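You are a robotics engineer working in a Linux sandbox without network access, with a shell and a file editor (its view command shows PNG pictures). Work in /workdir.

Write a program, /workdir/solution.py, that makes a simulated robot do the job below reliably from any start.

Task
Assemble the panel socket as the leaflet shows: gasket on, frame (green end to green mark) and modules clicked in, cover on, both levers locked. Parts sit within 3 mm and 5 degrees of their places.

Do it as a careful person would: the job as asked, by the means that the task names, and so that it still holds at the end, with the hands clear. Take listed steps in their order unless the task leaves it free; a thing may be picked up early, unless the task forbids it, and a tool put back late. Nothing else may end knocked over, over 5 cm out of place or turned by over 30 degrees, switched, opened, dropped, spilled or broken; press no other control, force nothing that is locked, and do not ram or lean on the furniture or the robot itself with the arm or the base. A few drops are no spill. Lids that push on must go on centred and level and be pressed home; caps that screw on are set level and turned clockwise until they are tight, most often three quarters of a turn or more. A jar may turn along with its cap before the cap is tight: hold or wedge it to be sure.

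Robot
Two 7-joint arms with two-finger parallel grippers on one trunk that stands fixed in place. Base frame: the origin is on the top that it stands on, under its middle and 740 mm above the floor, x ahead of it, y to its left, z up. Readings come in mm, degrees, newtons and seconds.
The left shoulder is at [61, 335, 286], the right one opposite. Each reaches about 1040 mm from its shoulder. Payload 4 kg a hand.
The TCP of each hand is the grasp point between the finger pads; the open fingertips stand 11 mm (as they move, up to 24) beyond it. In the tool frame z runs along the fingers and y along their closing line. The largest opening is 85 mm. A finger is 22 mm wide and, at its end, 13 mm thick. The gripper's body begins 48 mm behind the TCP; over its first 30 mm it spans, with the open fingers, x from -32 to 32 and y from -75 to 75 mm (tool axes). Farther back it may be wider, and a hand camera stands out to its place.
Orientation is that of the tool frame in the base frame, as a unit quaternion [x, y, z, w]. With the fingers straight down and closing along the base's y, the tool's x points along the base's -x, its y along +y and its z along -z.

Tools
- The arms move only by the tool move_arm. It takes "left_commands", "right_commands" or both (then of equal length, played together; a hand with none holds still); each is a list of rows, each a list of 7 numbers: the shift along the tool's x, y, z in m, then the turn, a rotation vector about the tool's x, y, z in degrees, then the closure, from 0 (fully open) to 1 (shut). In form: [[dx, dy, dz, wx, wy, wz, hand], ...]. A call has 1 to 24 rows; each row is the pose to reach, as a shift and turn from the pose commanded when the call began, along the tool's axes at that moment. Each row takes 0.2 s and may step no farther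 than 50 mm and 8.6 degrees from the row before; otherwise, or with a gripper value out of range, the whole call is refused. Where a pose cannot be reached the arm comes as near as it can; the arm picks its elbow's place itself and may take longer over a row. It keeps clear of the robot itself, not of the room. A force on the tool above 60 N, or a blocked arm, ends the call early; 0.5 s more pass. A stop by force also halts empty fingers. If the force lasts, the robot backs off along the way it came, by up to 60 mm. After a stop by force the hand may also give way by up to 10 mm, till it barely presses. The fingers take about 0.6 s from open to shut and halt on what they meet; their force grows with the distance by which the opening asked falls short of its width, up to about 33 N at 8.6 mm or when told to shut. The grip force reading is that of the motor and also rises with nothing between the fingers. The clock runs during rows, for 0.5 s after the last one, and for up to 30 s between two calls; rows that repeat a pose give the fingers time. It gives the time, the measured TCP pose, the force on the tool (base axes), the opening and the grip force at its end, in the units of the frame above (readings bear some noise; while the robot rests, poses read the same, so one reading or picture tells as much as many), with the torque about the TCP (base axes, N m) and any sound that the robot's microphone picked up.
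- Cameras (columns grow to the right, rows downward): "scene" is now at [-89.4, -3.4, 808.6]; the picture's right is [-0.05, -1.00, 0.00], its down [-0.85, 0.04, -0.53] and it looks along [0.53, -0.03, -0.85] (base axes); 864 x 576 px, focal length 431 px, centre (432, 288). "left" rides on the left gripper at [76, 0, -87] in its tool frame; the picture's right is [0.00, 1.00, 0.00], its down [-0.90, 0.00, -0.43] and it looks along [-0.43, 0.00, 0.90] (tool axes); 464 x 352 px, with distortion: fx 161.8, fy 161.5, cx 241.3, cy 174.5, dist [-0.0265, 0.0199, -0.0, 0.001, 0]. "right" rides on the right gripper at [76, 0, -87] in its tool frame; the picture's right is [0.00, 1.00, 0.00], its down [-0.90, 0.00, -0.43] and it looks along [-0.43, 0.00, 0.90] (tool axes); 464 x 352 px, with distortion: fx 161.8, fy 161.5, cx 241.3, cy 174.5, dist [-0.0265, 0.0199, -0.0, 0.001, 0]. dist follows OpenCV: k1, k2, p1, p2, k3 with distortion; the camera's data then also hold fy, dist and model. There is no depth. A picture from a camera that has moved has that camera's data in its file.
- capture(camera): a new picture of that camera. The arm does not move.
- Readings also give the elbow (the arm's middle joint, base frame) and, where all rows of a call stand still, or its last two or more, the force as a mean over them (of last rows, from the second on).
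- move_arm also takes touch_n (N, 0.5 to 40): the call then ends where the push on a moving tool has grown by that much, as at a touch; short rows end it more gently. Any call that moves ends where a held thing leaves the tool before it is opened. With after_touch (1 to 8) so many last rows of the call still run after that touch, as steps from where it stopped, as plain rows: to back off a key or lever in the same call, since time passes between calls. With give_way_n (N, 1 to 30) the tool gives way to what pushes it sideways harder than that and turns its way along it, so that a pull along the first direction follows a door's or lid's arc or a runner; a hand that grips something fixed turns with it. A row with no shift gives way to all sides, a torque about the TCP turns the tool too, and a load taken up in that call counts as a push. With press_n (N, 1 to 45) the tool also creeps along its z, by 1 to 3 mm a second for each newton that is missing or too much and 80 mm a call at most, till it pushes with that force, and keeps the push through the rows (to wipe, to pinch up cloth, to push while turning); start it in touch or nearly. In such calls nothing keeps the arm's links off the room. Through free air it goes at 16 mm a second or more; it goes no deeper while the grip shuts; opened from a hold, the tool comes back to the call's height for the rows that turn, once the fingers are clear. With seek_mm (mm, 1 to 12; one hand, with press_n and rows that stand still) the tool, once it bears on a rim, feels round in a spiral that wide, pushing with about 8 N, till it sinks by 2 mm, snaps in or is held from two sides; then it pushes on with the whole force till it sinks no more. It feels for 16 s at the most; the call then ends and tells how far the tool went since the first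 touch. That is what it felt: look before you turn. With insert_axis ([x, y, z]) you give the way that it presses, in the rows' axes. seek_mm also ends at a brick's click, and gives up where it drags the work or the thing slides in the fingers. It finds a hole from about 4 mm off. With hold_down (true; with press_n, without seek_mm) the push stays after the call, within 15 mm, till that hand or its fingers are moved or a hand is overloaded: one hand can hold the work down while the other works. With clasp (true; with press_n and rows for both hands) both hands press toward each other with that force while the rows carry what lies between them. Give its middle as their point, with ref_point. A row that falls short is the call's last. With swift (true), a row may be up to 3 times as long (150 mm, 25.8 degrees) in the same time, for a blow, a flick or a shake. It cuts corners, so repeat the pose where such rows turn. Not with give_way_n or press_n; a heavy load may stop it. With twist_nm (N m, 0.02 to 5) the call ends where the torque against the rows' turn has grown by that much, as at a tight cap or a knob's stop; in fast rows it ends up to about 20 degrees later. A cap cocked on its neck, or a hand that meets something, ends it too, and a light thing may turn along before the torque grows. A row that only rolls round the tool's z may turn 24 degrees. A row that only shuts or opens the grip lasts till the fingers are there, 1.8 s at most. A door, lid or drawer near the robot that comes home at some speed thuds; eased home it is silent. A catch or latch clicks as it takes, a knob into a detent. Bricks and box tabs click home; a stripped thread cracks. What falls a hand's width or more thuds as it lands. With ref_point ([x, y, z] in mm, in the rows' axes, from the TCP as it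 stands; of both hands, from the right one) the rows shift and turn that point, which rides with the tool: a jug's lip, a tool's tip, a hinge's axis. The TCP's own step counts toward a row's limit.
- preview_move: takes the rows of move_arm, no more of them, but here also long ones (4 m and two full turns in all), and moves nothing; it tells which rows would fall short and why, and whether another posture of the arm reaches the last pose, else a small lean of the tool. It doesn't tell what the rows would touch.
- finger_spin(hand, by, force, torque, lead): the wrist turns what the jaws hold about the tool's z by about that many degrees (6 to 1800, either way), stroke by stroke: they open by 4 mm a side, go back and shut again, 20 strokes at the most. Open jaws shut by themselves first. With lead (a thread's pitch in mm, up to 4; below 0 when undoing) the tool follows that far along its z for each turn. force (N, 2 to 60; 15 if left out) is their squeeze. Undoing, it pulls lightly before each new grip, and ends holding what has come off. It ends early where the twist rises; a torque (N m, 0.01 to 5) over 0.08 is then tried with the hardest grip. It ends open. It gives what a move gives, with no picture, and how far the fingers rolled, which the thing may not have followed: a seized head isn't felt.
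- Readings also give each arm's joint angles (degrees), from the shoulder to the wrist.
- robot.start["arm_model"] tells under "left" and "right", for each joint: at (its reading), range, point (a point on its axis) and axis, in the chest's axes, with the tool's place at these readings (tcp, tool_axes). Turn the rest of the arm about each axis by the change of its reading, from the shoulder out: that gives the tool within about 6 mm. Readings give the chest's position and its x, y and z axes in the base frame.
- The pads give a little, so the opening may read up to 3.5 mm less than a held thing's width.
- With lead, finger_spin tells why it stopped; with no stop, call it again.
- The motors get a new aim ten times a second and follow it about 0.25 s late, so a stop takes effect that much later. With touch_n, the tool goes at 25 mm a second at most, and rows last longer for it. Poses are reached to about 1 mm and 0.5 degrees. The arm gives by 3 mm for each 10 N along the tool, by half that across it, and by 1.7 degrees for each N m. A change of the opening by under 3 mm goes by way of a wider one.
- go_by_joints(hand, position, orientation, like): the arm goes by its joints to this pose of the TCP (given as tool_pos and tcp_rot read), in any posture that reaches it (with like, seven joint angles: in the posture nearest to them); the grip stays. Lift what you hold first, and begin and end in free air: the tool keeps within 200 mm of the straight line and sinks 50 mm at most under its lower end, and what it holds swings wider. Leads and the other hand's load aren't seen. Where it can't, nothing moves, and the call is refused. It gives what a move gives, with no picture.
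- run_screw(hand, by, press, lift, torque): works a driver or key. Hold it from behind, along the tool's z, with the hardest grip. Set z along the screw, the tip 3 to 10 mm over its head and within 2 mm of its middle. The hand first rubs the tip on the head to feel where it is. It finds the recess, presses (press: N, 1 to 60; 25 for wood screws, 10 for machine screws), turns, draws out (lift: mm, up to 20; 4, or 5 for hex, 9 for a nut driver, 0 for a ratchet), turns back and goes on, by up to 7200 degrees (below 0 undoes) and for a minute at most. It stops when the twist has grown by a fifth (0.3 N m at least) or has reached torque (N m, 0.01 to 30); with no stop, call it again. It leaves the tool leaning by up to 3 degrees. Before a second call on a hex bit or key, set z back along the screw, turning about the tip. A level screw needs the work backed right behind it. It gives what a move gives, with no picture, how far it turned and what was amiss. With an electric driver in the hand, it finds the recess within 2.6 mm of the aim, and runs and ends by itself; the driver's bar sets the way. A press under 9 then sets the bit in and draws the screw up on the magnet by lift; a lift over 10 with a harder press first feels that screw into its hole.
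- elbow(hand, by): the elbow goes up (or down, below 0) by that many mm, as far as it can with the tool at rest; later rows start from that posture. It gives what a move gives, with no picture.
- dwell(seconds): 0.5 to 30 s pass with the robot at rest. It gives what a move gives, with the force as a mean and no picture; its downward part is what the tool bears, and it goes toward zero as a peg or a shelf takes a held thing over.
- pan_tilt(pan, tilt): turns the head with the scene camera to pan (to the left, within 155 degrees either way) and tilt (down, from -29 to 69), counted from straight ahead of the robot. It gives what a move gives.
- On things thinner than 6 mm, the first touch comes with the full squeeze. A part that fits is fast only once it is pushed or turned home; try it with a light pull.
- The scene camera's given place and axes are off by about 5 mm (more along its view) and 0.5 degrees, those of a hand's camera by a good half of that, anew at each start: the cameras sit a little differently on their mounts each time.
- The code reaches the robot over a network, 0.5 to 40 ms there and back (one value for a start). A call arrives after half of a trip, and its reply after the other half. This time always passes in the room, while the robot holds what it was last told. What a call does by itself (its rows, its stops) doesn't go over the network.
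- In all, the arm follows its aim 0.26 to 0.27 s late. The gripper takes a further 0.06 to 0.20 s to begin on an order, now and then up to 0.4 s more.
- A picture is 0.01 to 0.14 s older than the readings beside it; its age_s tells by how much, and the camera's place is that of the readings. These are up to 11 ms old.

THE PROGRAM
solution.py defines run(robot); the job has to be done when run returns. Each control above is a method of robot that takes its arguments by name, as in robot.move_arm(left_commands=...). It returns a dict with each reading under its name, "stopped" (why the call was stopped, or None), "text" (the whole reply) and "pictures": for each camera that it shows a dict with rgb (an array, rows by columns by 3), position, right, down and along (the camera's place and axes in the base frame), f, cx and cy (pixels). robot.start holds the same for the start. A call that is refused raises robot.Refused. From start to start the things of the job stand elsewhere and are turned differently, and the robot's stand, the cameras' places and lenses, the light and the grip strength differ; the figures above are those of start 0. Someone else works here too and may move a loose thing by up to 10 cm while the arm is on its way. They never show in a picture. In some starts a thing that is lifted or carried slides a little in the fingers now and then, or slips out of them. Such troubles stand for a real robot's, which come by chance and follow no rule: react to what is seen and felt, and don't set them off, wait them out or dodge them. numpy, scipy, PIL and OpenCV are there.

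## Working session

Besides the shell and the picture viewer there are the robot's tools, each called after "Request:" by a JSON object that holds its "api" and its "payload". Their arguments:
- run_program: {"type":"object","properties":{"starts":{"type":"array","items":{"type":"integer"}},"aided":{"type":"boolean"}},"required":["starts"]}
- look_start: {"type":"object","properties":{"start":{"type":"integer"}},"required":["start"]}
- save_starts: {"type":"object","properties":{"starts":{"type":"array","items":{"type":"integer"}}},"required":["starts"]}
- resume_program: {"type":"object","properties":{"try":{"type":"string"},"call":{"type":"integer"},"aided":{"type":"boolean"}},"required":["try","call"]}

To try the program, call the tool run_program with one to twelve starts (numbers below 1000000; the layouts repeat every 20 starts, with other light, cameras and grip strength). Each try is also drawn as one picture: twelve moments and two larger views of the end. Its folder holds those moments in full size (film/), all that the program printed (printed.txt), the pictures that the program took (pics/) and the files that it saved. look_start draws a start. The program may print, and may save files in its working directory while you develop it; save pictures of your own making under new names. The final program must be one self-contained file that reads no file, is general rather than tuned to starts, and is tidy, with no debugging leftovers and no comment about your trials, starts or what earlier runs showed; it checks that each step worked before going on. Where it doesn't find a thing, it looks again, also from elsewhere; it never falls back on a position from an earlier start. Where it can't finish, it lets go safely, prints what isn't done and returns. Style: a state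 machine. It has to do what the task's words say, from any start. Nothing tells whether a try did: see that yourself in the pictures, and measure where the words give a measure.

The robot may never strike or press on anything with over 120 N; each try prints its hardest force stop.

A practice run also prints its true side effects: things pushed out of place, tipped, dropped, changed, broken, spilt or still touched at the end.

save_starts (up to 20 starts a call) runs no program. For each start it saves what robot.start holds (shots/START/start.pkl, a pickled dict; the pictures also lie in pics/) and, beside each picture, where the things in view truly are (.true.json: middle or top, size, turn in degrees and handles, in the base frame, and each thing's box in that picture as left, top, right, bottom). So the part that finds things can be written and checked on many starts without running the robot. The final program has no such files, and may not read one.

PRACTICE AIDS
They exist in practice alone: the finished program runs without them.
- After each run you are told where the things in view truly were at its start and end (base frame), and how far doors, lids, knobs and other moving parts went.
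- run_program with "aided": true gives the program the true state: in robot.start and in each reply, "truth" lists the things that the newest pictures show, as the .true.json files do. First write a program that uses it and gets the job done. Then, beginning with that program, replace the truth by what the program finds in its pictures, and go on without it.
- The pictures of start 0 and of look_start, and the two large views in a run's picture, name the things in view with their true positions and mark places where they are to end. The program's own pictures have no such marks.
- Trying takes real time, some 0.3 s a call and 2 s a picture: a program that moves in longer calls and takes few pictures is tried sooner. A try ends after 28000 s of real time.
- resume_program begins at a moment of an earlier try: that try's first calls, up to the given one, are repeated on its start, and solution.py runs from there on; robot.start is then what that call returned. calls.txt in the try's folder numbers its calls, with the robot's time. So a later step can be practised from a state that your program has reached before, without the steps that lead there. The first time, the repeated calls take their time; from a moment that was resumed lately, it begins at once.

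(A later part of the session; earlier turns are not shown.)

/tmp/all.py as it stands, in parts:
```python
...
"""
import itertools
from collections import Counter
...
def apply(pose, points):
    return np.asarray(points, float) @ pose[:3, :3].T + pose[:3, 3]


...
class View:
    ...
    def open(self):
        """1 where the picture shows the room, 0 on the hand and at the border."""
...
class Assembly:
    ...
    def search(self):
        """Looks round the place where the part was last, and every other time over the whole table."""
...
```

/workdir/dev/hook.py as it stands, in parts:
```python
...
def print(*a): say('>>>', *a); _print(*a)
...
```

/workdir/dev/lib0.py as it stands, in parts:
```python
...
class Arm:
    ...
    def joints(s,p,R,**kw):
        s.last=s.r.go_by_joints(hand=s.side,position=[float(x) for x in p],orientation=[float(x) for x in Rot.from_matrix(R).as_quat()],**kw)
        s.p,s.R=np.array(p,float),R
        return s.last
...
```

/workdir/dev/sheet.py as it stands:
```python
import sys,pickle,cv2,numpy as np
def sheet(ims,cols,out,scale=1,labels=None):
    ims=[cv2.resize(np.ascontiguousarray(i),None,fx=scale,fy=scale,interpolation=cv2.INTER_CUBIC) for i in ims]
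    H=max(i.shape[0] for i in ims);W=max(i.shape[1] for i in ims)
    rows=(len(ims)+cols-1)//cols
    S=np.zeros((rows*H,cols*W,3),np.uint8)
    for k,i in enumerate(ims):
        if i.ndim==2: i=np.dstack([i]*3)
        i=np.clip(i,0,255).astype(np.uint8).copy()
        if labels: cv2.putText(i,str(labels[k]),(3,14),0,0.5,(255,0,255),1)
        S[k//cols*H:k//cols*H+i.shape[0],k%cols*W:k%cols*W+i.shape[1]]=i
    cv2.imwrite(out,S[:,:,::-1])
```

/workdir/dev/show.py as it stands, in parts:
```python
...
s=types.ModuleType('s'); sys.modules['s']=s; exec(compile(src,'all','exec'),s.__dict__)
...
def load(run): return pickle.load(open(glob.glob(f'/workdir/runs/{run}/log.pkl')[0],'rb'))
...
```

```bash
cd /workdir/runs; head -60 031_start70/dev.txt | cut -c1-220; grep -n "LOST\|stopped on" 031_start*/dev.txt | cut -c1-260
```

```text
[15 24s]     fit locate 0.83 [ 0. -0.  0.] r[-0.  0. -0.]
[23 35s] located [458.9 -34.8   0. ] r[ 0. -0. 45.] [0.28, 0.57] [array([-3.,  1.])]
[39 58s]     fit calibrate 0.87 [ 0.3 -0.5  0. ] r[-0.  -0.   0.1]
[39 58s]     fit calibrate 0.65 [-0.3  0.5  0. ] r[0.  0.  0.1]
[60 94s]     fit calibrate 0.85 [ 0.  -0.1 -0. ] r[-0.  -0.  -0.1]
[60 94s]     fit calibrate 0.65 [-0.   0.1  0. ] r[ 0.   0.  -0.1]
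[60 94s] socket [459.5 -35.    0. ] r[-0. -0. 45.] ['[ 1.3 -0.7  1.5] r[ 0.1 -0.1 -0.1]', '[ 3.9  2.1 -7.5] r[0.3 0.1 0.3]'] gfowbwpyc
[102 189s] survey soc0.28[0 0] lea0.57[ 98 366] boa0.69[268  24] sta0.58[-232   44] fra0.61[361  64] cov0.72[133  44] gas0.61[300 -56] ora0.59[-29 133] yel0.54[-349  -30] blu0.68[-185  251] pur0.56[-146  -26] whi0.71[-12
[102 189s] CHOOSE gasket cpu66
[115 226s]   look gasket 0.76 [300. -54.  16.] tilt0 err[-0.7  0.6 -0.5] tilt0 2
[117 231s]   plan left INSERT cost1.5 g0.6 p0.0 w52.0 open68.0 d7.0 lean0 slide[0. 0. 0.]
[119 232s]     fit grasp 0.79 [-1.3 -0.7 -0. ] r[ 0.   0.  -0.2]
[124 240s]     in hand [-0.5 -0.1  0.4] r[-0.1 -0.3  0. ] w51.8 sup0.83/0.83 err[-1.1 -1.2 -0.5] tilt0
[128 244s]     in hand [-0.1 -0.   0.4] r[-0. -0.  0.] w51.8 sup0.83/0.83 err[-1.1 -1.  -1.3] tilt0
[130 248s]     down to 3.9 [-0.5 -2.   0.7] [-1.  -0.3]
[131 250s]     down to 2.1 [-0.8 -2.3  1. ] [-1.1  0.2]
[141 259s]     fit check 0.47 [ 1.1 -0.5 -2.5] r[ 1.3 -0.4  0.3]
[141 259s] >>> check: the gasket doesn't sit in its place
[147 272s]    recover -> CHOOSE 
[147 272s] CHOOSE gasket cpu70
[156 284s]   look gasket 0.42 [ 1.  0. 64.] tilt0 err[ 0.2  0.8 -0.5] tilt0 2
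[164 292s]     fit check 0.88 [ 1.   0.  -0.7] r[-0.2 -0.   0.2]
[164 292s]    check -> CHOOSE err[-0.5  0.  -0.5] tilt0
[164 292s] CHOOSE frame cpu73
[172 300s]   look frame 0.70 [362.  65.  15.] tilt0 err[1.6 0.9 1. ] tilt4 2
[174 308s]   plan left INSERT cost0.4 g0.0 p0.0 w36.6 open52.6 d12.0 lean0 slide[0. 0. 0.]
[176 309s]     fit grasp 0.70 [-0.3 -0.   0. ] r[ 0. -0. -0.]
[181 317s]     in hand [ 0.  -0.1  0.4] r[-0.2 -1.6 -0.1] w36.9 sup0.72/0.73 err[1.2 0.5 0.3] tilt4
[184 324s] DROP frame 23 26 [ 0. -0. 95.]
[186 326s] >>> insert: dropped
[193 338s]    recover -> CHOOSE 
[193 338s] CHOOSE frame cpu78
[218 378s]     found 0.68 t16 err[-1.  -1.3 -1. ] tilt16 | 0.11 t82 err[54.5 57.8 -1.3] tilt16 | 0.06 t81 err[-7.6 55.8 -7. ] tilt16
[230 420s]     found 0.76 t16 err[-1.7 -1.6 -0.9] tilt16
[230 420s]    search -> ORIENT 
[230 420s]   look frame 0.76 [21.  6. 83.] tilt16 err[-1.7 -1.6 -0.9] tilt16 3
[232 428s]   plan right INSERT cost0.2 g0.0 p0.0 w36.6 open52.6 d8.0 lean16 slide[0. 0. 0.]
[234 429s]     fit grasp 0.84 [ 0.4  0.4 -0.1] r[0. 0. 0.]
[239 437s]     in hand [ 0.4 -0.4 -0.2] r[-0.   0.  -0.2] w36.2 sup0.82/0.82 err[-0.8 -1.1 -0.9] tilt16
[243 440s]     in hand [ 0.1 -0.  -0.2] r[ 0. -0. -0.] w36.2 sup0.73/0.73 err[-0.8 -0.2 -1.1] tilt1
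[245 445s]     down to 1.0 [-0.3  0.1  0.1] [-0.2  0. ]
[246 446s]     down to 0.1 [0.1 0.3 1.8] [ 0.  -0.3]
[251 453s]     press 4.9 [-0.1  0.1  0. ]
[252 455s]     move_arm snap 
[252 455s]     press -0.2 [-2.8 -2.5 11.5]
[253 456s]   pressed CHECK True
[261 463s]     fit check 0.67 [-0.3 -0.7 -0.6] r[ 0.1 -0.4 -0.8]
[261 463s]    check -> CHOOSE err[-1.5 -1.   0. ] tilt0
[261 463s] CHOOSE orange module cpu153
[269 471s]   look orange module 0.74 [-29. 133.  17.] tilt0 err[-0.2  0.1 -0. ] tilt0 2
[271 475s]   plan right INSERT cost0.1 g0.0 p0.0 w30.0 open46.0 d15.0 lean0 slide[0. 0. 0.]
[273 476s]     fit grasp 0.83 [ 0.1 -0.1 -0. ] r[ 0.  -0.   3.8]
[278 484s]     in hand [-0.8 -0.3 -0. ] r[-0.  -0.3  0.1] w29.9 sup0.83/0.83 err[-0.3 -0.3 -0.4] tilt0
[282 488s]     in hand [ 2.  -0.3  0.1] r[ 0.  -0.8  0. ] w29.9 sup0.74/0.74 err[0.6 1.4 3. ] tilt0
[284 492s]     down to 14.0 [-0.6  0.4  2. ] [0.5 0.2]
[285 493s]     down to 12.5 [0.2 0.1 1.6] [0.9 0.3]
[290 501s]     press 13.4 [-0.3 -0.1 -0. ]
[291 503s]     move_arm snap 
[291 503s]     press -0.4 [-1.8 -0.2 11. ]
[292 504s]   pressed CHOOSE True
031_start67/dev.txt:14:[125 232s]     LOST t: 232.4 left_tool_pos: [229.3, 692.6, 380.3] left_tcp_rot: [0.976, -0.217, 0.002, 0.001] left_force: [0.4, 0.6, -0.6] left_wrist_torque: [-0.05, 0.0, 0.01] left_width: 85.3 left_finger_force: 0.1 left_joint angles: [
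031_start67/dev.txt:114:[501 891s]     LOST t: 891.4 left_tool_pos: [229.1, 693.0, 380.0] left_tcp_rot: [0.976, -0.216, -0.002, 0.0] left_force: [-1.1, 1.3, -0.1] left_wrist_torque: [0.03, 0.01, -0.01] left_width: 85.3 left_finger_force: 0.0 left_joint angles:
031_start67/dev.txt:116:[501 891s] >>> insert: the right arm was stopped on its way
031_start68/dev.txt:57:[290 541s] >>> set_down: the right arm was stopped on its way
031_start70/dev.txt:127:[549 999s]     LOST t: 999.3 left_tool_pos: [229.6, 692.4, 380.0] left_tcp_rot: [0.976, -0.216, 0.002, 0.0] left_force: [0.4, -0.3, -0.8] left_wrist_torque: [-0.01, 0.01, 0.0] left_width: 84.8 left_finger_force: 0.1 left_joint angles: [
031_start70/dev.txt:129:[549 999s] >>> set_down: the right arm was stopped on its way
031_start70/dev.txt:163:[692 1288s] >>> set_down: the left arm was stopped on its way
031_start70/dev.txt:260:[1052 1961s]     LOST t: 1960.9 left_tool_pos: [229.8, 692.3, 380.0] left_tcp_rot: [0.976, -0.217, -0.002, 0.001] left_force: [-0.3, -0.2, -0.1] left_wrist_torque: [0.01, 0.01, 0.0] left_width: 85.3 left_finger_force: 0.1 left_joint ang
031_start70/dev.txt:262:[1052 1961s] >>> set_down: the right arm was stopped on its way
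031_start70/dev.txt:281:[1137 2138s] >>> set_down: the left arm was stopped on its way
031_start70/dev.txt:298:[1199 2261s] >>> set_down: the left arm was stopped on its way
```

```bash
cd /workdir/runs; grep -n -A40 "DROP cover" 031_start69/dev.txt | cut -c1-220
```

```text
216:[864 1484s] DROP cover 27 34 [ 31.  11. 200.]
217-[866 1487s] >>> insert: dropped
218-[873 1500s]    recover -> CHOOSE 
219-[873 1500s] CHOOSE cover cpu402
220-[894 1528s]     found 0.15 t92 err[55.9 13.5 47.1] tilt180 | 0.01 t4 err[170.7 152.   15.7] tilt180 | 0.01 t74 err[438.7 165.3   7.1] tilt180
221-[911 1585s]     found 0.02 t99 err[60.   6.6 53.1] tilt180
222-[911 1585s] >>> search: the cover isn't found
223-[918 1596s]    recover -> CHOOSE 
224-[918 1596s] CHOOSE cover cpu442
225-[946 1633s]     found 0.10 t5 err[-42.1  75.7  24. ] tilt180 | 0.03 t60 err[495.9  95.7  11.8] tilt180 | 0.01 t31 err[214.5 382.7  15.2] tilt180
226-[958 1676s]     found 0.03 t8 err[-41.2  72.8  28.3] tilt180
227-[958 1676s] >>> search: the cover isn't found
228-[965 1695s]    recover -> CHOOSE 
229-[965 1695s] CHOOSE cover cpu482
230-[985 1722s]     found 0.36 t176 err[421.5 -99.9  25. ] tilt180 | 0.17 t100 err[24.5 -0.8 63.9] tilt180 | 0.00 t0 err[209.5 100.9  15.5] tilt180
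231-[1002 1776s]     found 0.04 t180 err[429.9 -96.9  11.5] tilt180
232-[1019 1811s]     found 0.12 t116 err[13.7  5.  62.1] tilt180
233-[1019 1811s] >>> search: the cover isn't found
234-[1025 1821s]    recover -> CHOOSE 
235-[1025 1821s] CHOOSE cover cpu529
236-[1053 1858s]     found 0.09 t0 err[416.5 -96.1   5.5] tilt180 | 0.09 t11 err[35.4 20.6 33.9] tilt180 | 0.04 t176 err[692.2 237.4  28.3] tilt180
237-[1065 1900s]     found 0.07 t3 err[ 422.3 -105.9   14. ] tilt180
238-[1082 1936s]     found 0.01 t16 err[11.1 26.5  8.3] tilt180
239-[1082 1936s] >>> search: the cover isn't found
240-[1088 1949s]    recover -> CHOOSE 
241-[1088 1949s] CHOOSE cover cpu575
242-[1118 2000s]     found 0.25 t97 err[388.6 -33.6  53. ] tilt180 | 0.11 t83 err[ 54.5 -32.9  30. ] tilt180 | 0.00 t91 err[275.  340.   41.9] tilt180
243-[1130 2043s]     found 0.04 t4 err[397.9 -23.   13.1] tilt180
244-[1142 2059s]     found 0.03 t82 err[ 54.1 -33.7  28.2] tilt180
245-[1142 2059s] >>> search: the cover isn't found
246-[1148 2070s]    recover -> CHOOSE 
247-[1148 2070s] CHOOSE cover cpu620
248-[1176 2106s]     found 0.01 t29 err[429.1 175.1   9.9] tilt180 | 0.01 t61 err[309.7 258.4  44.4] tilt180 | 0.01 t0 err[155.7 466.8  -0.5] tilt180
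249-[1176 2106s] >>> search: the cover isn't found
250-[1181 2141s]    recover -> CHOOSE 
251-[1181 2141s] CHOOSE cover cpu648
252-[1181 2141s] >>> Not done: cover, lever at the green end, lever at the plain end
253-[1181 2141s] >>> troubles 8 moves 0 cpu648 433 MB
```

View /workdir/runs/031_start69/film.png

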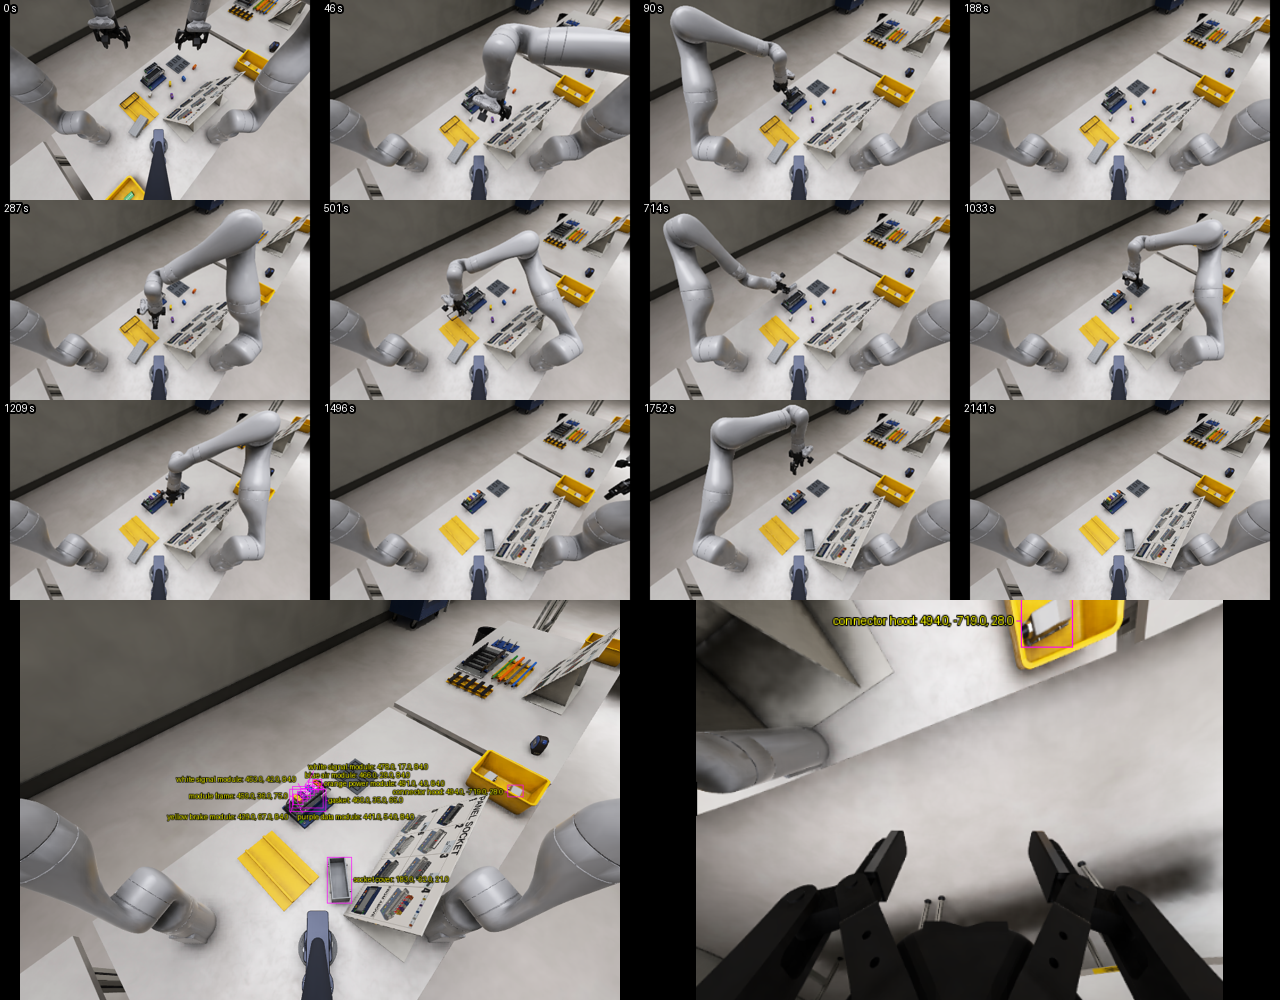

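```bash
cd /workdir/runs; sed -n '150,175p;270,300p' 031_start70/dev.txt | cut -c1-200; sed -n '40,60p' 031_start68/dev.txt | cut -c1-200; cat ../dev/z5.py
```

```text
[648 1198s]     holes [ 0.7 -0.7  0. ] None
[657 1218s]     holes [ 0.7 -0.7  0. ] 0.202
[657 1218s]     holes [0.7 0.7 0. ] None
[666 1236s]     holes [0.7 0.7 0. ] 0.025
[666 1236s]     holes [-0.7 -0.7 -0. ] None
[675 1257s]     holes [-0.7 -0.7 -0. ] 0.035
[675 1257s]     holes [-0.7  0.7 -0. ] None
[679 1260s]     holes [-0.7  0.7 -0. ] None
[679 1260s]   look blue module 0.76 [-174.  200.    7.] tilt90 err[ 0.5 -0.5  0.4] tilt90 6
[682 1271s]   plan left SET_DOWN cost4.9 g1.0 p0.0 w30.0 open46.0 d13.4 lean30 slide[0. 0. 0.]
[684 1272s]     fit grasp 0.71 [ 0.   0.1 -0.7] r[-0.4  0.   0. ]
[689 1280s]     in hand [-0.1 -0.1  0.1] r[-0.   1.4 -0. ] w30.0 sup0.64/0.64 err[-0.1 -0.2  0.2] tilt90
[692 1288s]     move_arm  the arm was blocked (upper arm on something outside); the co
[692 1288s] >>> set_down: the left arm was stopped on its way
[694 1295s]     move_arm  the arm was blocked (upper arm on something outside); the co
[701 1312s]    recover -> CHOOSE 
[701 1312s] CHOOSE blue module cpu332
[718 1334s]     holes [ 0.1 -1.   0. ] None
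[722 1338s]     holes [ 0.1 -1.   0. ] 0.026
[722 1338s]     holes [-1.  -0.1  0. ] None
[726 1343s]     holes [-1.  -0.1  0. ] 0.012
[726 1343s]     holes [ 1.   0.1 -0. ] None
[731 1352s]     holes [ 1.   0.1 -0. ] 0.26
[731 1352s]     holes [-0.1  1.  -0. ] None
[740 1370s]     holes [-0.1  1.  -0. ] 0.032
[740 1370s]   look blue module 0.83 [-213.  140.    8.] tilt90 err[1.  0.6 0.5] tilt90 6
[1107 2076s]     holes [0.8 0.6 0. ] None
[1111 2081s]     holes [0.8 0.6 0. ] 0.051
[1111 2081s]     holes [-0.8 -0.6 -0. ] None
[1120 2101s]     holes [-0.8 -0.6 -0. ] 0.031
[1120 2101s]     holes [ 0.6 -0.8 -0. ] None
[1125 2109s]     holes [ 0.6 -0.8 -0. ] 0.295
[1125 2109s]   look purple module 0.74 [-236.  198.    8.] tilt90 err[ 0.4 -0.2  0.5] tilt90 7
[1127 2119s]   plan left SET_DOWN cost3.1 g1.0 p0.0 w30.0 open46.0 d13.5 lean30 slide[0. 0. 0.]
[1129 2120s]     fit grasp 0.69 [ 0.  -0.5  0.3] r[-1.3 -0.   0. ]
[1134 2128s]     in hand [0.7 0.1 0.1] r[ 0.   1.3 -0. ] w30.0 sup0.53/0.53 err[ 0.2 -0.  -0.4] tilt90
[1137 2138s]     move_arm  the arm was blocked (upper arm on something outside); the co
[1137 2138s] >>> set_down: the left arm was stopped on its way
[1139 2144s]     move_arm  the arm was blocked (upper arm on something outside); the co
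[1146 2161s]    recover -> CHOOSE 
[1146 2161s] CHOOSE purple module cpu499
[1163 2183s]     holes [-1.  -0.1  0. ] None
[1167 2189s]     holes [-1.  -0.1  0. ] 0.025
[1167 2189s]     holes [-0.1  1.   0. ] None
[1174 2209s]     holes [-0.1  1.   0. ] 0.032
[1174 2209s]     holes [ 0.1 -1.  -0. ] None
[1183 2228s]     holes [ 0.1 -1.  -0. ] 0.025
[1183 2228s]     holes [ 1.   0.1 -0. ] None
[1187 2234s]     holes [ 1.   0.1 -0. ] 0.319
[1187 2234s]   look purple module 0.84 [-230.  152.    8.] tilt90 err[0.3 0.6 0.5] tilt90 6
[1189 2243s]   plan left SET_DOWN cost3.1 g1.0 p0.0 w30.0 open46.0 d13.5 lean30 slide[0. 0. 0.]
[1191 2244s]     fit grasp 0.74 [ 0.  -0.5 -0.6] r[-0.7 -0.   0. ]
[1196 2252s]     in hand [0.  0.2 0.1] r[ 0.1  0.7 -0. ] w29.9 sup0.62/0.62 err[ 1.4 -0.2 -0.4] tilt90
[1199 2261s]     move_arm  the arm was blocked (upper arm on something outside); the co
[1199 2261s] >>> set_down: the left arm was stopped on its way
[1201 2268s]     move_arm  the arm was blocked (upper arm on something outside); the co
[1208 2287s]    recover -> CHOOSE 
[223 408s]    set_down -> LOOK 
[231 416s]     found 0.09 t88 err[-19.3  -7.2  16.6] tilt90
[231 416s] >>> look: the frame is no longer where it was
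[237 427s]    recover -> CHOOSE 
[237 427s] CHOOSE frame cpu162
[257 454s]     found 0.63 t89 err[0.4 0.1 1. ] tilt90 | 0.11 t0 err[ 56.5 144.  -39. ] tilt90
[269 496s]     found 0.78 t90 err[0.7 0.1 0.5] tilt90
[269 496s]    search -> ORIENT 
[269 496s]     holes [ 0.7 -0.7  0. ] None
[273 503s]     holes [ 0.7 -0.7  0. ] 0.01
[273 503s]     holes [-0.7  0.7 -0. ] None
[277 508s]     holes [-0.7  0.7 -0. ] 0.649
[277 508s]   look frame 0.78 [-300.  219.   57.] tilt90 err[ 0.7 -0.1  0.5] tilt90 5
[280 522s]   plan right SET_DOWN cost3.6 g1.5 p0.0 w36.6 open52.6 d15.0 lean32 slide[0. 0. 0.]
[282 523s]     fit grasp 0.73 [ 0.1  0.7 -1.6] r[ 0.8 -0.2  0. ]
[287 531s]     in hand [-0.6 -0.3  0.2] r[ 0.1 -0.3 -0.2] w37.0 sup0.74/0.77 err[0.7 0.2 1.1] tilt90
[290 541s]     move_arm  the arm was blocked (upper arm on something outside); the co
[290 541s] >>> set_down: the right arm was stopped on its way
[293 549s]     move_arm  the arm was blocked (upper arm on something outside); the co
[300 568s]    recover -> CHOOSE 
[300 568s] CHOOSE frame cpu212
import sys; sys.path.insert(0,'/workdir/dev')
from lg import *
run,a,b=sys.argv[1],int(sys.argv[2]),int(sys.argv[3]); p=list(map(float,sys.argv[4].split(','))); r=int(sys.argv[5]) if len(sys.argv)>5 else 70
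L=at(logs(run),a,b)
ims=[overlay(l['view'],[],crop(l['view'],p,r),max(1,round(210/r))) for l in L]
ims=[cv2.cvtColor(i,cv2.COLOR_RGB2BGR) for i in ims]; n=3 if len(ims)<=6 else 4
ims+=[ims[0]*0]*(-len(ims)%n)
cv2.imwrite('/tmp/v.png',np.vstack([np.hstack(ims[i:i+n]) for i in range(0,len(ims),n)])); print([l['calls'] for l in L])
```

```bash
cd /workdir/dev; cat > j2.py <<'E'
import pickle,sys,numpy as np
from scipy.spatial.transform import Rotation
np.set_printoptions(suppress=True,precision=0,linewidth=200)
run,a,b,side=sys.argv[1],int(sys.argv[2]),int(sys.argv[3]),int(sys.argv[4])
for c,k,*arms in pickle.load(open(f'/workdir/runs/{run}/joints.pkl','rb')):
    if a<=c<=b:
        p,q,j,e=arms[side]; R=Rotation.from_quat(q).as_matrix()
        print(c,k[:5],np.array(p),'z',np.array2string(R[:,2],precision=2),'wrist',np.array(p)-310*R[:,2],'J',np.array(j),'elbow',np.array(e))
E
python3 j2.py 031_start70 680 702 0; python3 j2.py 031_start68 278 296 1; sed -n '195,217p' ../runs/031_start69/dev.txt | cut -c1-200; grep -h "blocked" ../runs/0[23]*/dev.txt | sed 's/.*blocked//' | sort | uniq -c; grep -c "blocked" ../runs/0[23]*/dev.txt | grep -v ":0"
```

```text
681 move_ [211. -44. 145.] z [-0.24  0.41 -0.88] wrist [ 284. -171.  418.] J [ 54.  45. -20.  80.   8.  85. -17.] elbow [239.  89. 581.]
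682 move_ [214. -35.  62.] z [-0.35  0.35 -0.87] wrist [ 324. -144.  331.] J [ 51.  52. -17.  85.   4.  73. -23.] elbow [272.  78. 545.]
683 dwell [214. -36.  62.] z [-0.36  0.35 -0.87] wrist [ 325. -144.  331.] J [ 51.  52. -17.  85.   4.  73. -23.] elbow [272.  78. 545.]
685 move_ [200. -21.  27.] z [-0.35  0.35 -0.87] wrist [ 310. -130.  296.] J [ 51.  54. -18.  90.   5.  66. -24.] elbow [280.  69. 534.]
686 move_ [200. -22.  27.] z [-0.35  0.35 -0.87] wrist [ 310. -130.  296.] J [ 51.  54. -18.  90.   5.  66. -24.] elbow [282.  74. 537.]
687 move_ [200. -21.  79.] z [-0.36  0.35 -0.87] wrist [ 310. -130.  348.] J [ 50.  49. -19.  89.   4.  72. -24.] elbow [266.  94. 565.]
688 dwell [200. -21.  79.] z [-0.35  0.35 -0.87] wrist [ 310. -130.  347.] J [ 50.  49. -19.  89.   4.  72. -24.] elbow [269.  92. 565.]
691 move_ [184. -71.  96.] z [-0.51 -0.33 -0.79] wrist [342.  32. 342.] J [  6.  63. -69. 112.  31.  38.  65.] elbow [432. 297. 486.]
692 move_ [184. -87. 101.] z [-0.83 -0.04 -0.56] wrist [440. -74. 275.] J [ 15.  81. -72.  82.  20.  75. 100.] elbow [462. 228. 360.]
693 dwell [185. -87. 101.] z [-0.82 -0.05 -0.56] wrist [440. -73. 276.] J [ 15.  81. -72.  82.  20.  75. 100.] elbow [461. 232. 354.]
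694 move_ [191. -88.  50.] z [-0.81 -0.05 -0.58] wrist [442. -73. 230.] J [ 17.  82. -64.  81.  19.  71. 107.] elbow [462. 216. 349.]
695 move_ [191. -88.  50.] z [-0.81 -0.05 -0.58] wrist [442. -73. 230.] J [ 17.  82. -64.  81.  19.  71. 107.] elbow [462. 216. 349.]
696 move_ [218. -86.  69.] z [-0.81 -0.05 -0.59] wrist [469. -71. 251.] J [ 16.  81. -65.  77.  18.  76. 108.] elbow [461. 223. 364.]
697 move_ [218. -86. 170.] z [-0.81 -0.05 -0.59] wrist [469. -71. 352.] J [ 15.  72. -70.  76.  12.  83. 104.] elbow [446. 234. 420.]
699 move_ [238. 451. 367.] z [ 0.08 -0.3  -0.95] wrist [212. 545. 662.] J [-123.   40. -121.  103.   16.   94.   75.] elbow [-95. 544. 614.]
700 move_ [228. 692. 380.] z [-0. -0. -1.] wrist [229. 693. 689.] J [-113.   32.  -85.   78.   32.   98.   58.] elbow [-34. 529. 645.]
701 go_by [229. 693. 380.] z [-0.  0. -1.] wrist [230. 692. 690.] J [-66.  12.  -1.  80.   0.  88.  90.] elbow [ 92. 411. 697.]
279 move_ [ 580. -364.  154.] z [ 0.23 -0.48 -0.85] wrist [ 510. -215.  417.] J [  1.  36. -20.  99.  55.  57.  85.] elbow [ 308. -331.  628.]
280 move_ [ 580. -364.  154.] z [ 0.23 -0.48 -0.85] wrist [ 510. -215.  417.] J [  1.  36. -20.  99.  55.  57.  85.] elbow [ 308. -331.  628.]
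281 dwell [ 580. -364.  154.] z [ 0.23 -0.48 -0.85] wrist [ 510. -215.  417.] J [  1.  36. -20.  99.  55.  57.  85.] elbow [ 308. -331.  628.]
283 move_ [ 590. -385.  121.] z [ 0.22 -0.48 -0.85] wrist [ 522. -235.  384.] J [  0.  40. -18.  99.  58.  53.  83.] elbow [ 328. -334.  609.]
284 move_ [ 590. -385.  121.] z [ 0.22 -0.48 -0.85] wrist [ 521. -235.  384.] J [  0.  40. -18.  99.  58.  53.  83.] elbow [ 328. -334.  609.]
285 move_ [ 590. -385.  173.] z [ 0.22 -0.48 -0.85] wrist [ 520. -236.  436.] J [ -2.  35. -20.  96.  54.  58.  90.] elbow [ 302. -346.  631.]
286 dwell [ 590. -385.  173.] z [ 0.22 -0.48 -0.85] wrist [ 520. -236.  435.] J [ -2.  35. -20.  96.  54.  58.  90.] elbow [ 302. -346.  631.]
289 move_ [ 587. -362.  138.] z [ 0.28  0.19 -0.94] wrist [ 501. -419.  430.] J [-21.  33. -14. 101. -11.  33.  34.] elbow [ 268. -416.  641.]
290 move_ [ 586. -340.  105.] z [ 0.32 -0.7  -0.64] wrist [ 485. -124.  303.] J [ 68.  80.  84. 103. -46.  42. -52.] elbow [231.  50. 350.]
291 dwell [ 586. -339.  107.] z [ 0.32 -0.69 -0.64] wrist [ 486. -124.  306.] J [ 68.  80.  84. 103. -46.  42. -52.] elbow [233.  50. 352.]
292 move_ [ 587. -336.   38.] z [ 0.33 -0.69 -0.64] wrist [ 485. -121.  236.] J [ 67.  86.  78. 102. -50.  38. -56.] elbow [236.  52. 309.]
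293 move_ [ 589. -332.   30.] z [ 0.33 -0.69 -0.65] wrist [ 486. -120.  231.] J [ 67.  86.  77. 102. -51.  37. -57.] elbow [233.  55. 310.]
294 move_ [ 590. -328.   34.] z [ 0.34 -0.68 -0.65] wrist [ 485. -119.  237.] J [ 67.  85.  77. 102. -51.  38. -57.] elbow [233.  51. 314.]
295 move_ [ 578. -307.   55.] z [ 0.34 -0.68 -0.65] wrist [473. -97. 258.] J [ 70.  84.  80. 102. -48.  41. -59.] elbow [211.  62. 323.]
296 move_ [ 577. -309.  170.] z [ 0.33 -0.68 -0.65] wrist [473. -97. 371.] J [ 72.  74.  90. 101. -39.  49. -54.] elbow [199.  54. 393.]
[794 1375s]     in hand [0.6 0.  0.2] r[ 0.  -0.7 -0. ] w30.0 sup0.76/0.76 err[ 0.3 -0.3  0.4] tilt1
[796 1379s]     move_arm  the force on the tool changed by as much as was asked; the c
[798 1381s]    set_down -> LOOK 
[806 1389s]   look yellow module 0.76 [-74. 151.  17.] tilt0 err[-0.   0.5 -0. ] tilt0 2
[808 1394s]   plan left INSERT cost0.2 g0.1 p0.0 w30.0 open46.0 d11.0 lean0 slide[0. 0. 0.]
[810 1394s]     fit grasp 0.83 [-0.3  0.2 -0. ] r[0.  0.  3.5]
[815 1402s]     in hand [-0.1 -0.   0.1] r[ 0.  -1.8 -0. ] w30.2 sup0.78/0.78 err[-0.9  0.2 -0.2] tilt0
[819 1407s]     in hand [0.2 0.1 0.1] r[-0.   0.7 -0. ] w30.2 sup0.68/0.68 err[-0.   0.3  0.2] tilt2
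[822 1412s]     move_arm  the force on the tool changed by as much as was asked; the c
[822 1412s]     down to 17.7 [-1.   0.6  0.7] [-0.2 -0.6]
[823 1416s]     move_arm snap it sank and bears again, or is held from two sides; the comm
[823 1416s]     seek to -0.2 [-1.9  0.7  5.7] [0.6 0.3]
[828 1423s]     press 12.8 [ 0.2 -0.1 -0.2]
[829 1425s]     press -0.3 [-4.3  2.3 13. ]
[830 1426s]   pressed CHOOSE True
[830 1426s] CHOOSE cover cpu394
[851 1458s]   look cover 0.77 [385. 143.  21.] tilt0 err[ 0.   0.1 -0.5] tilt0 2
[853 1467s]   plan right INSERT cost0.7 g0.5 p0.0 w52.0 open68.0 d29.0 lean15 slide[0. 0. 0.]
[855 1468s]     fit grasp 0.92 [-0.1 -0.2 -0. ] r[-0. -0. -0.]
[861 1477s]     in hand [0.1 0.1 0. ] r[-0.  -0.1  0.1] w52.0 sup0.92/0.95 err[-0.2 -0.3  0.5] tilt0
[864 1484s]     move_arm thud 
[864 1484s] DROP cover 27 34 [ 31.  11. 200.]
[866 1487s] >>> insert: dropped
      8  (upper arm on something outside); the co
../runs/031_start68/dev.txt:2
../runs/031_start70/dev.txt:6
```

```bash
cd /workdir/dev; cat > j3.py <<'E'
import pickle,glob,sys,numpy as np
for f in sorted(glob.glob('/workdir/runs/0[23]*/log.pkl')):
    L=pickle.load(open(f,'rb')); last=None; out=[]
    for l in L:
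        for t in l['truth']:
            if t['name']=='leaflet':
                c=np.array(t['centre'])
                if last is not None and np.linalg.norm(c-last[1])>2: out.append((last[0],l['calls'],(c-last[1]).round().tolist(),t.get('turn'),last[2]))
                last=(l['calls'],c,t.get('turn'))
    if out: print(f.split('/')[-2],out)
E
python3 j3.py; python3 j2.py 031_start69 830 875 1
```

```text
026_start26 [(462, 470, [-5.0, 2.0, 0.0], None, None), (700, 705, [-5.0, 2.0, 0.0], None, None), (705, 713, [-3.0, 2.0, 0.0], None, None)]
031_start67 [(813, 829, [-2.0, -1.0, 0.0], None, None)]
031_start68 [(287, 308, [-9.0, 6.0, 0.0], None, None)]
031_start69 [(851, 878, [-35.0, -29.0, 0.0], None, None)]
031_start70 [(689, 706, [1.0, -16.0, 0.0], None, None), (995, 1003, [-3.0, 1.0, 0.0], None, None), (1134, 1151, [3.0, -7.0, 0.0], None, None), (1196, 1213, [-3.0, 8.0, 0.0], None, None)]
830 move_ [ 229. -692.  380.] z [ 0.  0. -1.] wrist [ 229. -694.  690.] J [-62.  12.   4.  80.  -1.  89.  91.] elbow [  96. -408.  698.]
832 move_ [ 229. -692.  380.] z [ 0.  0. -1.] wrist [ 229. -694.  690.] J [-62.  12.   4.  80.  -1.  89.  91.] elbow [  96. -408.  698.]
833 go_by [ 229. -692.  380.] z [ 0.  0. -1.] wrist [ 229. -694.  690.] J [-62.  12.   4.  80.  -1.  89.  91.] elbow [  96. -408.  698.]
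835 move_ [181. -98. 298.] z [ 0.01  0.   -1.  ] wrist [179. -98. 608.] J [-12. -11. -62. 112.  -9.  73.  86.] elbow [ -24. -322.  700.]
836 move_ [159. 160. 116.] z [-0.  0. -1.] wrist [159. 159. 426.] J [ 48.  50. -54.  90.  44.  63.  66.] elbow [276. -98. 558.]
837 move_ [161. 160. 114.] z [-0.  0. -1.] wrist [161. 158. 424.] J [ 48.  50. -54.  90.  44.  63.  66.] elbow [280. -96. 563.]
838 dwell [161. 160. 114.] z [-0.  0. -1.] wrist [161. 158. 424.] J [ 48.  50. -54.  90.  44.  63.  66.] elbow [278. -98. 561.]
841 move_ [162.  74. 114.] z [-0.  0. -1.] wrist [162.  73. 424.] J [ 39.  43. -58. 107.  44.  56.  63.] elbow [ 285. -160.  595.]
842 dwell [162.  74. 114.] z [-0.  0. -1.] wrist [162.  73. 424.] J [ 39.  43. -58. 107.  44.  56.  63.] elbow [ 285. -160.  595.]
845 move_ [133. 164. 106.] z [-0.  0. -1.] wrist [133. 163. 416.] J [ 52.  50. -54.  91.  45.  62.  63.] elbow [265. -83. 558.]
846 dwell [133. 164. 106.] z [-0.  0. -1.] wrist [133. 163. 416.] J [ 52.  50. -54.  91.  45.  62.  63.] elbow [264. -82. 558.]
849 move_ [129. 160. 106.] z [ 0.  0. -1.] wrist [129. 160. 416.] J [ 62.  42. -32.  92.  26.  53. -14.] elbow [195. -86. 602.]
850 dwell [129. 160. 106.] z [ 0.  0. -1.] wrist [129. 160. 416.] J [ 62.  42. -32.  92.  26.  53. -14.] elbow [195. -86. 602.]
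853 move_ [100. 198.  89.] z [-0.22  0.13 -0.97] wrist [168. 156. 388.] J [ 48.  53. -54.  93.  38.  48.  39.] elbow [291. -88. 542.]
854 dwell [100. 198.  89.] z [-0.22  0.13 -0.97] wrist [168. 156. 389.] J [ 48.  53. -54.  92.  38.  48.  39.] elbow [291. -88. 542.]
856 move_ [ 88. 206.  36.] z [-0.22  0.13 -0.97] wrist [156. 164. 336.] J [ 51.  58. -49.  93.  41.  42.  37.] elbow [288. -57. 516.]
857 move_ [ 87. 206.  35.] z [-0.22  0.13 -0.97] wrist [155. 164. 334.] J [ 52.  58. -49.  93.  41.  41.  36.] elbow [284. -62. 512.]
858 move_ [ 87. 206.  35.] z [-0.22  0.13 -0.97] wrist [155. 164. 334.] J [ 52.  58. -49.  93.  41.  41.  37.] elbow [284. -62. 512.]
859 move_ [ 87. 205.  87.] z [-0.22  0.13 -0.97] wrist [155. 163. 387.] J [ 50.  53. -53.  92.  37.  47.  38.] elbow [280. -80. 540.]
860 dwell [ 87. 205.  87.] z [-0.22  0.13 -0.97] wrist [154. 163. 386.] J [ 50.  53. -53.  92.  37.  47.  38.] elbow [282. -79. 542.]
863 move_ [117. 192. 236.] z [-0.18  0.19 -0.97] wrist [172. 133. 536.] J [ 43.  39. -59.  86.  26.  61.  31.] elbow [ 257. -159.  614.]
864 move_ [429.  51. 236.] z [ 0.22 -0.13 -0.97] wrist [360.  90. 535.] J [ 50.  32.  -6.  78.  20.  70. -92.] elbow [ 207. -163.  645.]
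865 move_ [430.  50. 277.] z [ 0.23 -0.13 -0.97] wrist [359.  89. 576.] J [ 50.  30.  -6.  74.  19.  76. -90.] elbow [ 200. -168.  651.]
866 move_ [430.  50. 277.] z [ 0.23 -0.13 -0.97] wrist [359.  89. 576.] J [ 50.  30.  -6.  74.  19.  76. -90.] elbow [ 200. -168.  651.]
867 dwell [430.  50. 277.] z [ 0.23 -0.13 -0.97] wrist [359.  89. 576.] J [ 50.  30.  -6.  74.  19.  76. -90.] elbow [ 200. -168.  651.]
868 move_ [430.  50. 277.] z [ 0.23 -0.13 -0.97] wrist [359.  89. 576.] J [ 50.  30.  -6.  74.  19.  76. -90.] elbow [ 200. -168.  651.]
869 move_ [430.  50. 277.] z [ 0.23 -0.13 -0.97] wrist [359.  89. 576.] J [ 50.  30.  -6.  74.  19.  76. -90.] elbow [ 200. -168.  651.]
871 move_ [ 260. -587.  366.] z [ 0.04  0.02 -1.  ] wrist [ 249. -592.  675.] J [-3.  0. 52. 96. -2. 84. 73.] elbow [  66. -336.  709.]
872 move_ [ 231. -693.  380.] z [ 0. -0. -1.] wrist [ 231. -692.  690.] J [-24.  16.  56.  81. -13.  90. 104.] elbow [ 164. -385.  693.]
873 go_by [ 229. -692.  380.] z [-0.  0. -1.] wrist [ 229. -693.  690.] J [-62.  12.   4.  80.  -1.  89.  91.] elbow [  96. -409.  698.]
875 move_ [522. -41. 204.] z [-0. -0. -1.] wrist [522. -40. 514.] J [ 15.  41. -32.  73.  21.  72.  12.] elbow [ 322. -264.  611.]
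```

```bash
cd /workdir/dev; cat > j4.py <<'E'
from show import *
from scipy.spatial.transform import Rotation
import re
np.set_printoptions(suppress=True,precision=0,linewidth=200)
def segd(a,b,P):
    t=np.clip((P-a)@(b-a)/((b-a)@(b-a)),0,1); return np.linalg.norm(a+t[:,None]*(b-a)-P,axis=1).min()
SH=np.array(list(__import__('itertools').product(range(-210,211,10),range(0,298,11),[0])))
allsag=[]
for f in sorted(glob.glob('/workdir/runs/0[23]*/joints.pkl')):
    run=f.split('/')[-2]
    if not re.search(sys.argv[1],run): continue
    S=pickle.load(open(f.replace('joints','snaps'),'rb'))
    if not S: continue
    P=s.apply(np.array(S[0]['things'][1][1]),SH); rows=[]
    for c,k,*arms in pickle.load(open(f,'rb')):
        for side,(p,q,j,e) in enumerate(arms):
            R=Rotation.from_quat(q).as_matrix(); w=np.array(p)-310*R[:,2]; sh=np.array([60,330*(1-2*side),286.]); e=np.array(e)
            L=w-sh; n=np.linalg.norm(L); a=(421**2-314**2+n*n)/(2*n); r=np.sqrt(max(421**2-a*a,0)); top=sh[2]+a*L[2]/n+r*np.hypot(*L[:2])/n
            rows.append((c,side,segd(sh+.25*(e-sh),e,P),segd(e,w,P),top-e[2],e[2],np.degrees(np.arccos(-R[2,2])),w[2]))
    rows=np.array(rows); allsag.append(rows)
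    u=rows[rows[:,2].argmin()]; fo=rows[rows[:,3].argmin()]
    print(run,'upper',u,'fore',fo,'n sag>60:',(rows[:,4]>60).sum(),'>120:',(rows[:,4]>120).sum())
E
python3 j4.py .
```

```text
025_start36 upper [244.   1.  82. 312.  20. 473.   0. 357.] fore [341.   1. 158. 221.   7. 664.   0. 411.] n sag>60: 9 >120: 0
026_start23 upper [136.   1.  74. 283.  74. 420.   0. 343.] fore [451.   1. 177. 217.   3. 679.   0. 422.] n sag>60: 140 >120: 0
026_start25 upper [110.   1.  86. 321.  49. 482.   0. 342.] fore [562.   1. 119.  90.  61. 428.  59. 182.] n sag>60: 10 >120: 0
026_start26 upper [464.   1.  58. 195. 132. 362.  59. 184.] fore [707.   1. 138.  21. 246. 248.  59. 182.] n sag>60: 148 >120: 18
026_start27 upper [106.   1.  82. 321.  46. 476.   0. 343.] fore [178.   1. 123. 252.  40. 592.   2. 347.] n sag>60: 198 >120: 0
026_start29 upper [235.   1.  66. 258.  65. 410.  15. 332.] fore [403.   1. 130. 135.  85. 509.  45. 288.] n sag>60: 78 >120: 15
026_start31 upper [102.   1.  73. 325.  52. 457.   0. 342.] fore [231.   1. 141. 288.  18. 661.   0. 443.] n sag>60: 10 >120: 0
026_start32 upper [108.   0.  78. 250.  15. 419.   0. 343.] fore [859.   1. 441. 152.  57. 536.  30. 325.] n sag>60: 90 >120: 13
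026_start34 upper [108.   1.  92. 318.  52. 491.   0. 342.] fore [305.   1. 103. 132.   9. 525.  60. 220.] n sag>60: 43 >120: 5
026_start37 upper [103.   1.  76. 328.  56. 470.   0. 342.] fore [286.   1. 152. 222.   5. 636.   0. 412.] n sag>60: 55 >120: 10
026_start39 upper [ 95.   0. 147. 305.  19. 633.   1. 512.] fore [523.   0. 187. 245. 119. 460.   0. 357.] n sag>60: 108 >120: 48
027_start40 upper [104.   0.  75. 301.  -2. 454.   0. 342.] fore [250.   0. 113. 233.  64. 580.   0. 358.] n sag>60: 19 >120: 0
027_start41 upper [120.   0.  92. 280.   2. 474.   0. 342.] fore [199.   0. 142. 217.  -1. 645.   0. 352.] n sag>60: 6 >120: 0
027_start46 upper [301.   1.  89. 321.   2. 488.   0. 356.] fore [370.   1. 132. 251.  13. 619.  10. 353.] n sag>60: 4 >120: 0
027_start49 upper [654.   1.  79. 305. 138. 471.  12. 397.] fore [432.   1.  85. 190.  34. 416.  60. 185.] n sag>60: 27 >120: 5
027_start51 upper [131.   1.  81. 317.  37. 471.   0. 342.] fore [372.   1. 130. 232.   2. 609.   0. 357.] n sag>60: 6 >120: 0
027_start52 upper [101.   0.  80. 279.  -2. 440.   0. 343.] fore [168.   0. 160. 244.   2. 669.   0. 411.] n sag>60: 2 >120: 0
027_start57 upper [135.   1.  86. 333.  32. 498.   0. 345.] fore [216.   1. 144. 229.   1. 644.   0. 410.] n sag>60: 2 >120: 0
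027_start59 upper [189.   0. 147. 412.  44. 654.   0. 689.] fore [400.   0. 149. 254.   3. 574.   0. 359.] n sag>60: 0 >120: 0
028_start42 upper [154.   1.  81. 333.  39. 487.   0. 343.] fore [194.   1. 141. 236.  18. 656.   0. 398.] n sag>60: 9 >120: 0
028_start43 upper [414.   1.  80. 283.   2. 433.  45. 269.] fore [400.   1. 105. 168.  30. 420.  45. 245.] n sag>60: 12 >120: 0
028_start44 upper [181.   1.  90. 299.  17. 470.   0. 344.] fore [288.   0. 368. 209.   1. 592.   0. 412.] n sag>60: 9 >120: 1
028_start45 upper [133.   1.  88. 333.  29. 503.   0. 343.] fore [386.   1. 155. 207.   3. 652.   0. 411.] n sag>60: 6 >120: 0
028_start47 upper [125.   1.  86. 333.  26. 496.   0. 343.] fore [110.   1. 159. 203.   4. 683.   0. 410.] n sag>60: 2 >120: 0
028_start48 upper [474.   1.  90. 311.   1. 486.   0. 357.] fore [578.   1. 139. 200.  -0. 632.  17. 337.] n sag>60: 7 >120: 0
028_start50 upper [144.   0. 102. 233.  18. 439.   0. 344.] fore [784.   1. 425. 191.   1. 664.   0. 410.] n sag>60: 27 >120: 1
028_start53 upper [110.   1.  89. 314.  26. 480.   0. 342.] fore [294.   1. 134. 192.   4. 514.  15. 345.] n sag>60: 4 >120: 0
030_start60 upper [101.   0.  77. 294.   2. 451.   0. 342.] fore [101.   0.  77. 294.   2. 451.   0. 342.] n sag>60: 6 >120: 0
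030_start61 upper [122.   0.  89. 283.   1. 473.   0. 342.] fore [550.   1. 486. 202.  33. 579.   0. 398.] n sag>60: 6 >120: 2
030_start62 upper [217.   1.  65. 323.  30. 436.   0. 343.] fore [407.   1. 119. 195.  57. 535.  30. 299.] n sag>60: 15 >120: 0
030_start63 upper [112.   1.  73. 282.  75. 417.   0. 342.] fore [927.   0. 383. 116.  19. 577.  32. 323.] n sag>60: 77 >120: 0
030_start64 upper [284.   1.  77. 278.  46. 428.   0. 344.] fore [962.   0. 311. 116.  61. 534.  47. 340.] n sag>60: 98 >120: 9
030_start65 upper [184.   1.  88. 327.  37. 496.   0. 343.] fore [609.   1. 132. 215.   6. 617.   0. 357.] n sag>60: 6 >120: 0
031_start66 upper [1081.    1.   81.  320.   18.  470.    0.  357.] fore [579.   1. 161. 191.   3. 648.   0. 410.] n sag>60: 39 >120: 6
031_start67 upper [269.   1.  69. 318.  11. 439.  37. 325.] fore [480.   1. 135. 165.  73. 334.  59. 184.] n sag>60: 8 >120: 0
031_start68 upper [292.   1.  32. 250. 214. 309.  50. 236.] fore [209.   1. 110. 130. 156. 378.  60. 271.] n sag>60: 15 >120: 13
031_start69 upper [317.   1.  71. 273.  47. 428.  15. 334.] fore [797.   0. 300. 211.  25. 537.  44. 249.] n sag>60: 65 >120: 4
031_start70 upper [1139.    0.   54.  217.  141.  348.   56.  246.] fore [998.   0. 169. 141.  12. 615.  15. 329.] n sag>60: 94 >120: 27/workdir/dev/j4.py:19: RuntimeWarning: invalid value encountered in arccos
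  rows.append((c,side,segd(sh+.25*(e-sh),e,P),segd(e,w,P),top-e[2],e[2],np.degrees(np.arccos(-R[2,2])),w[2]))
```

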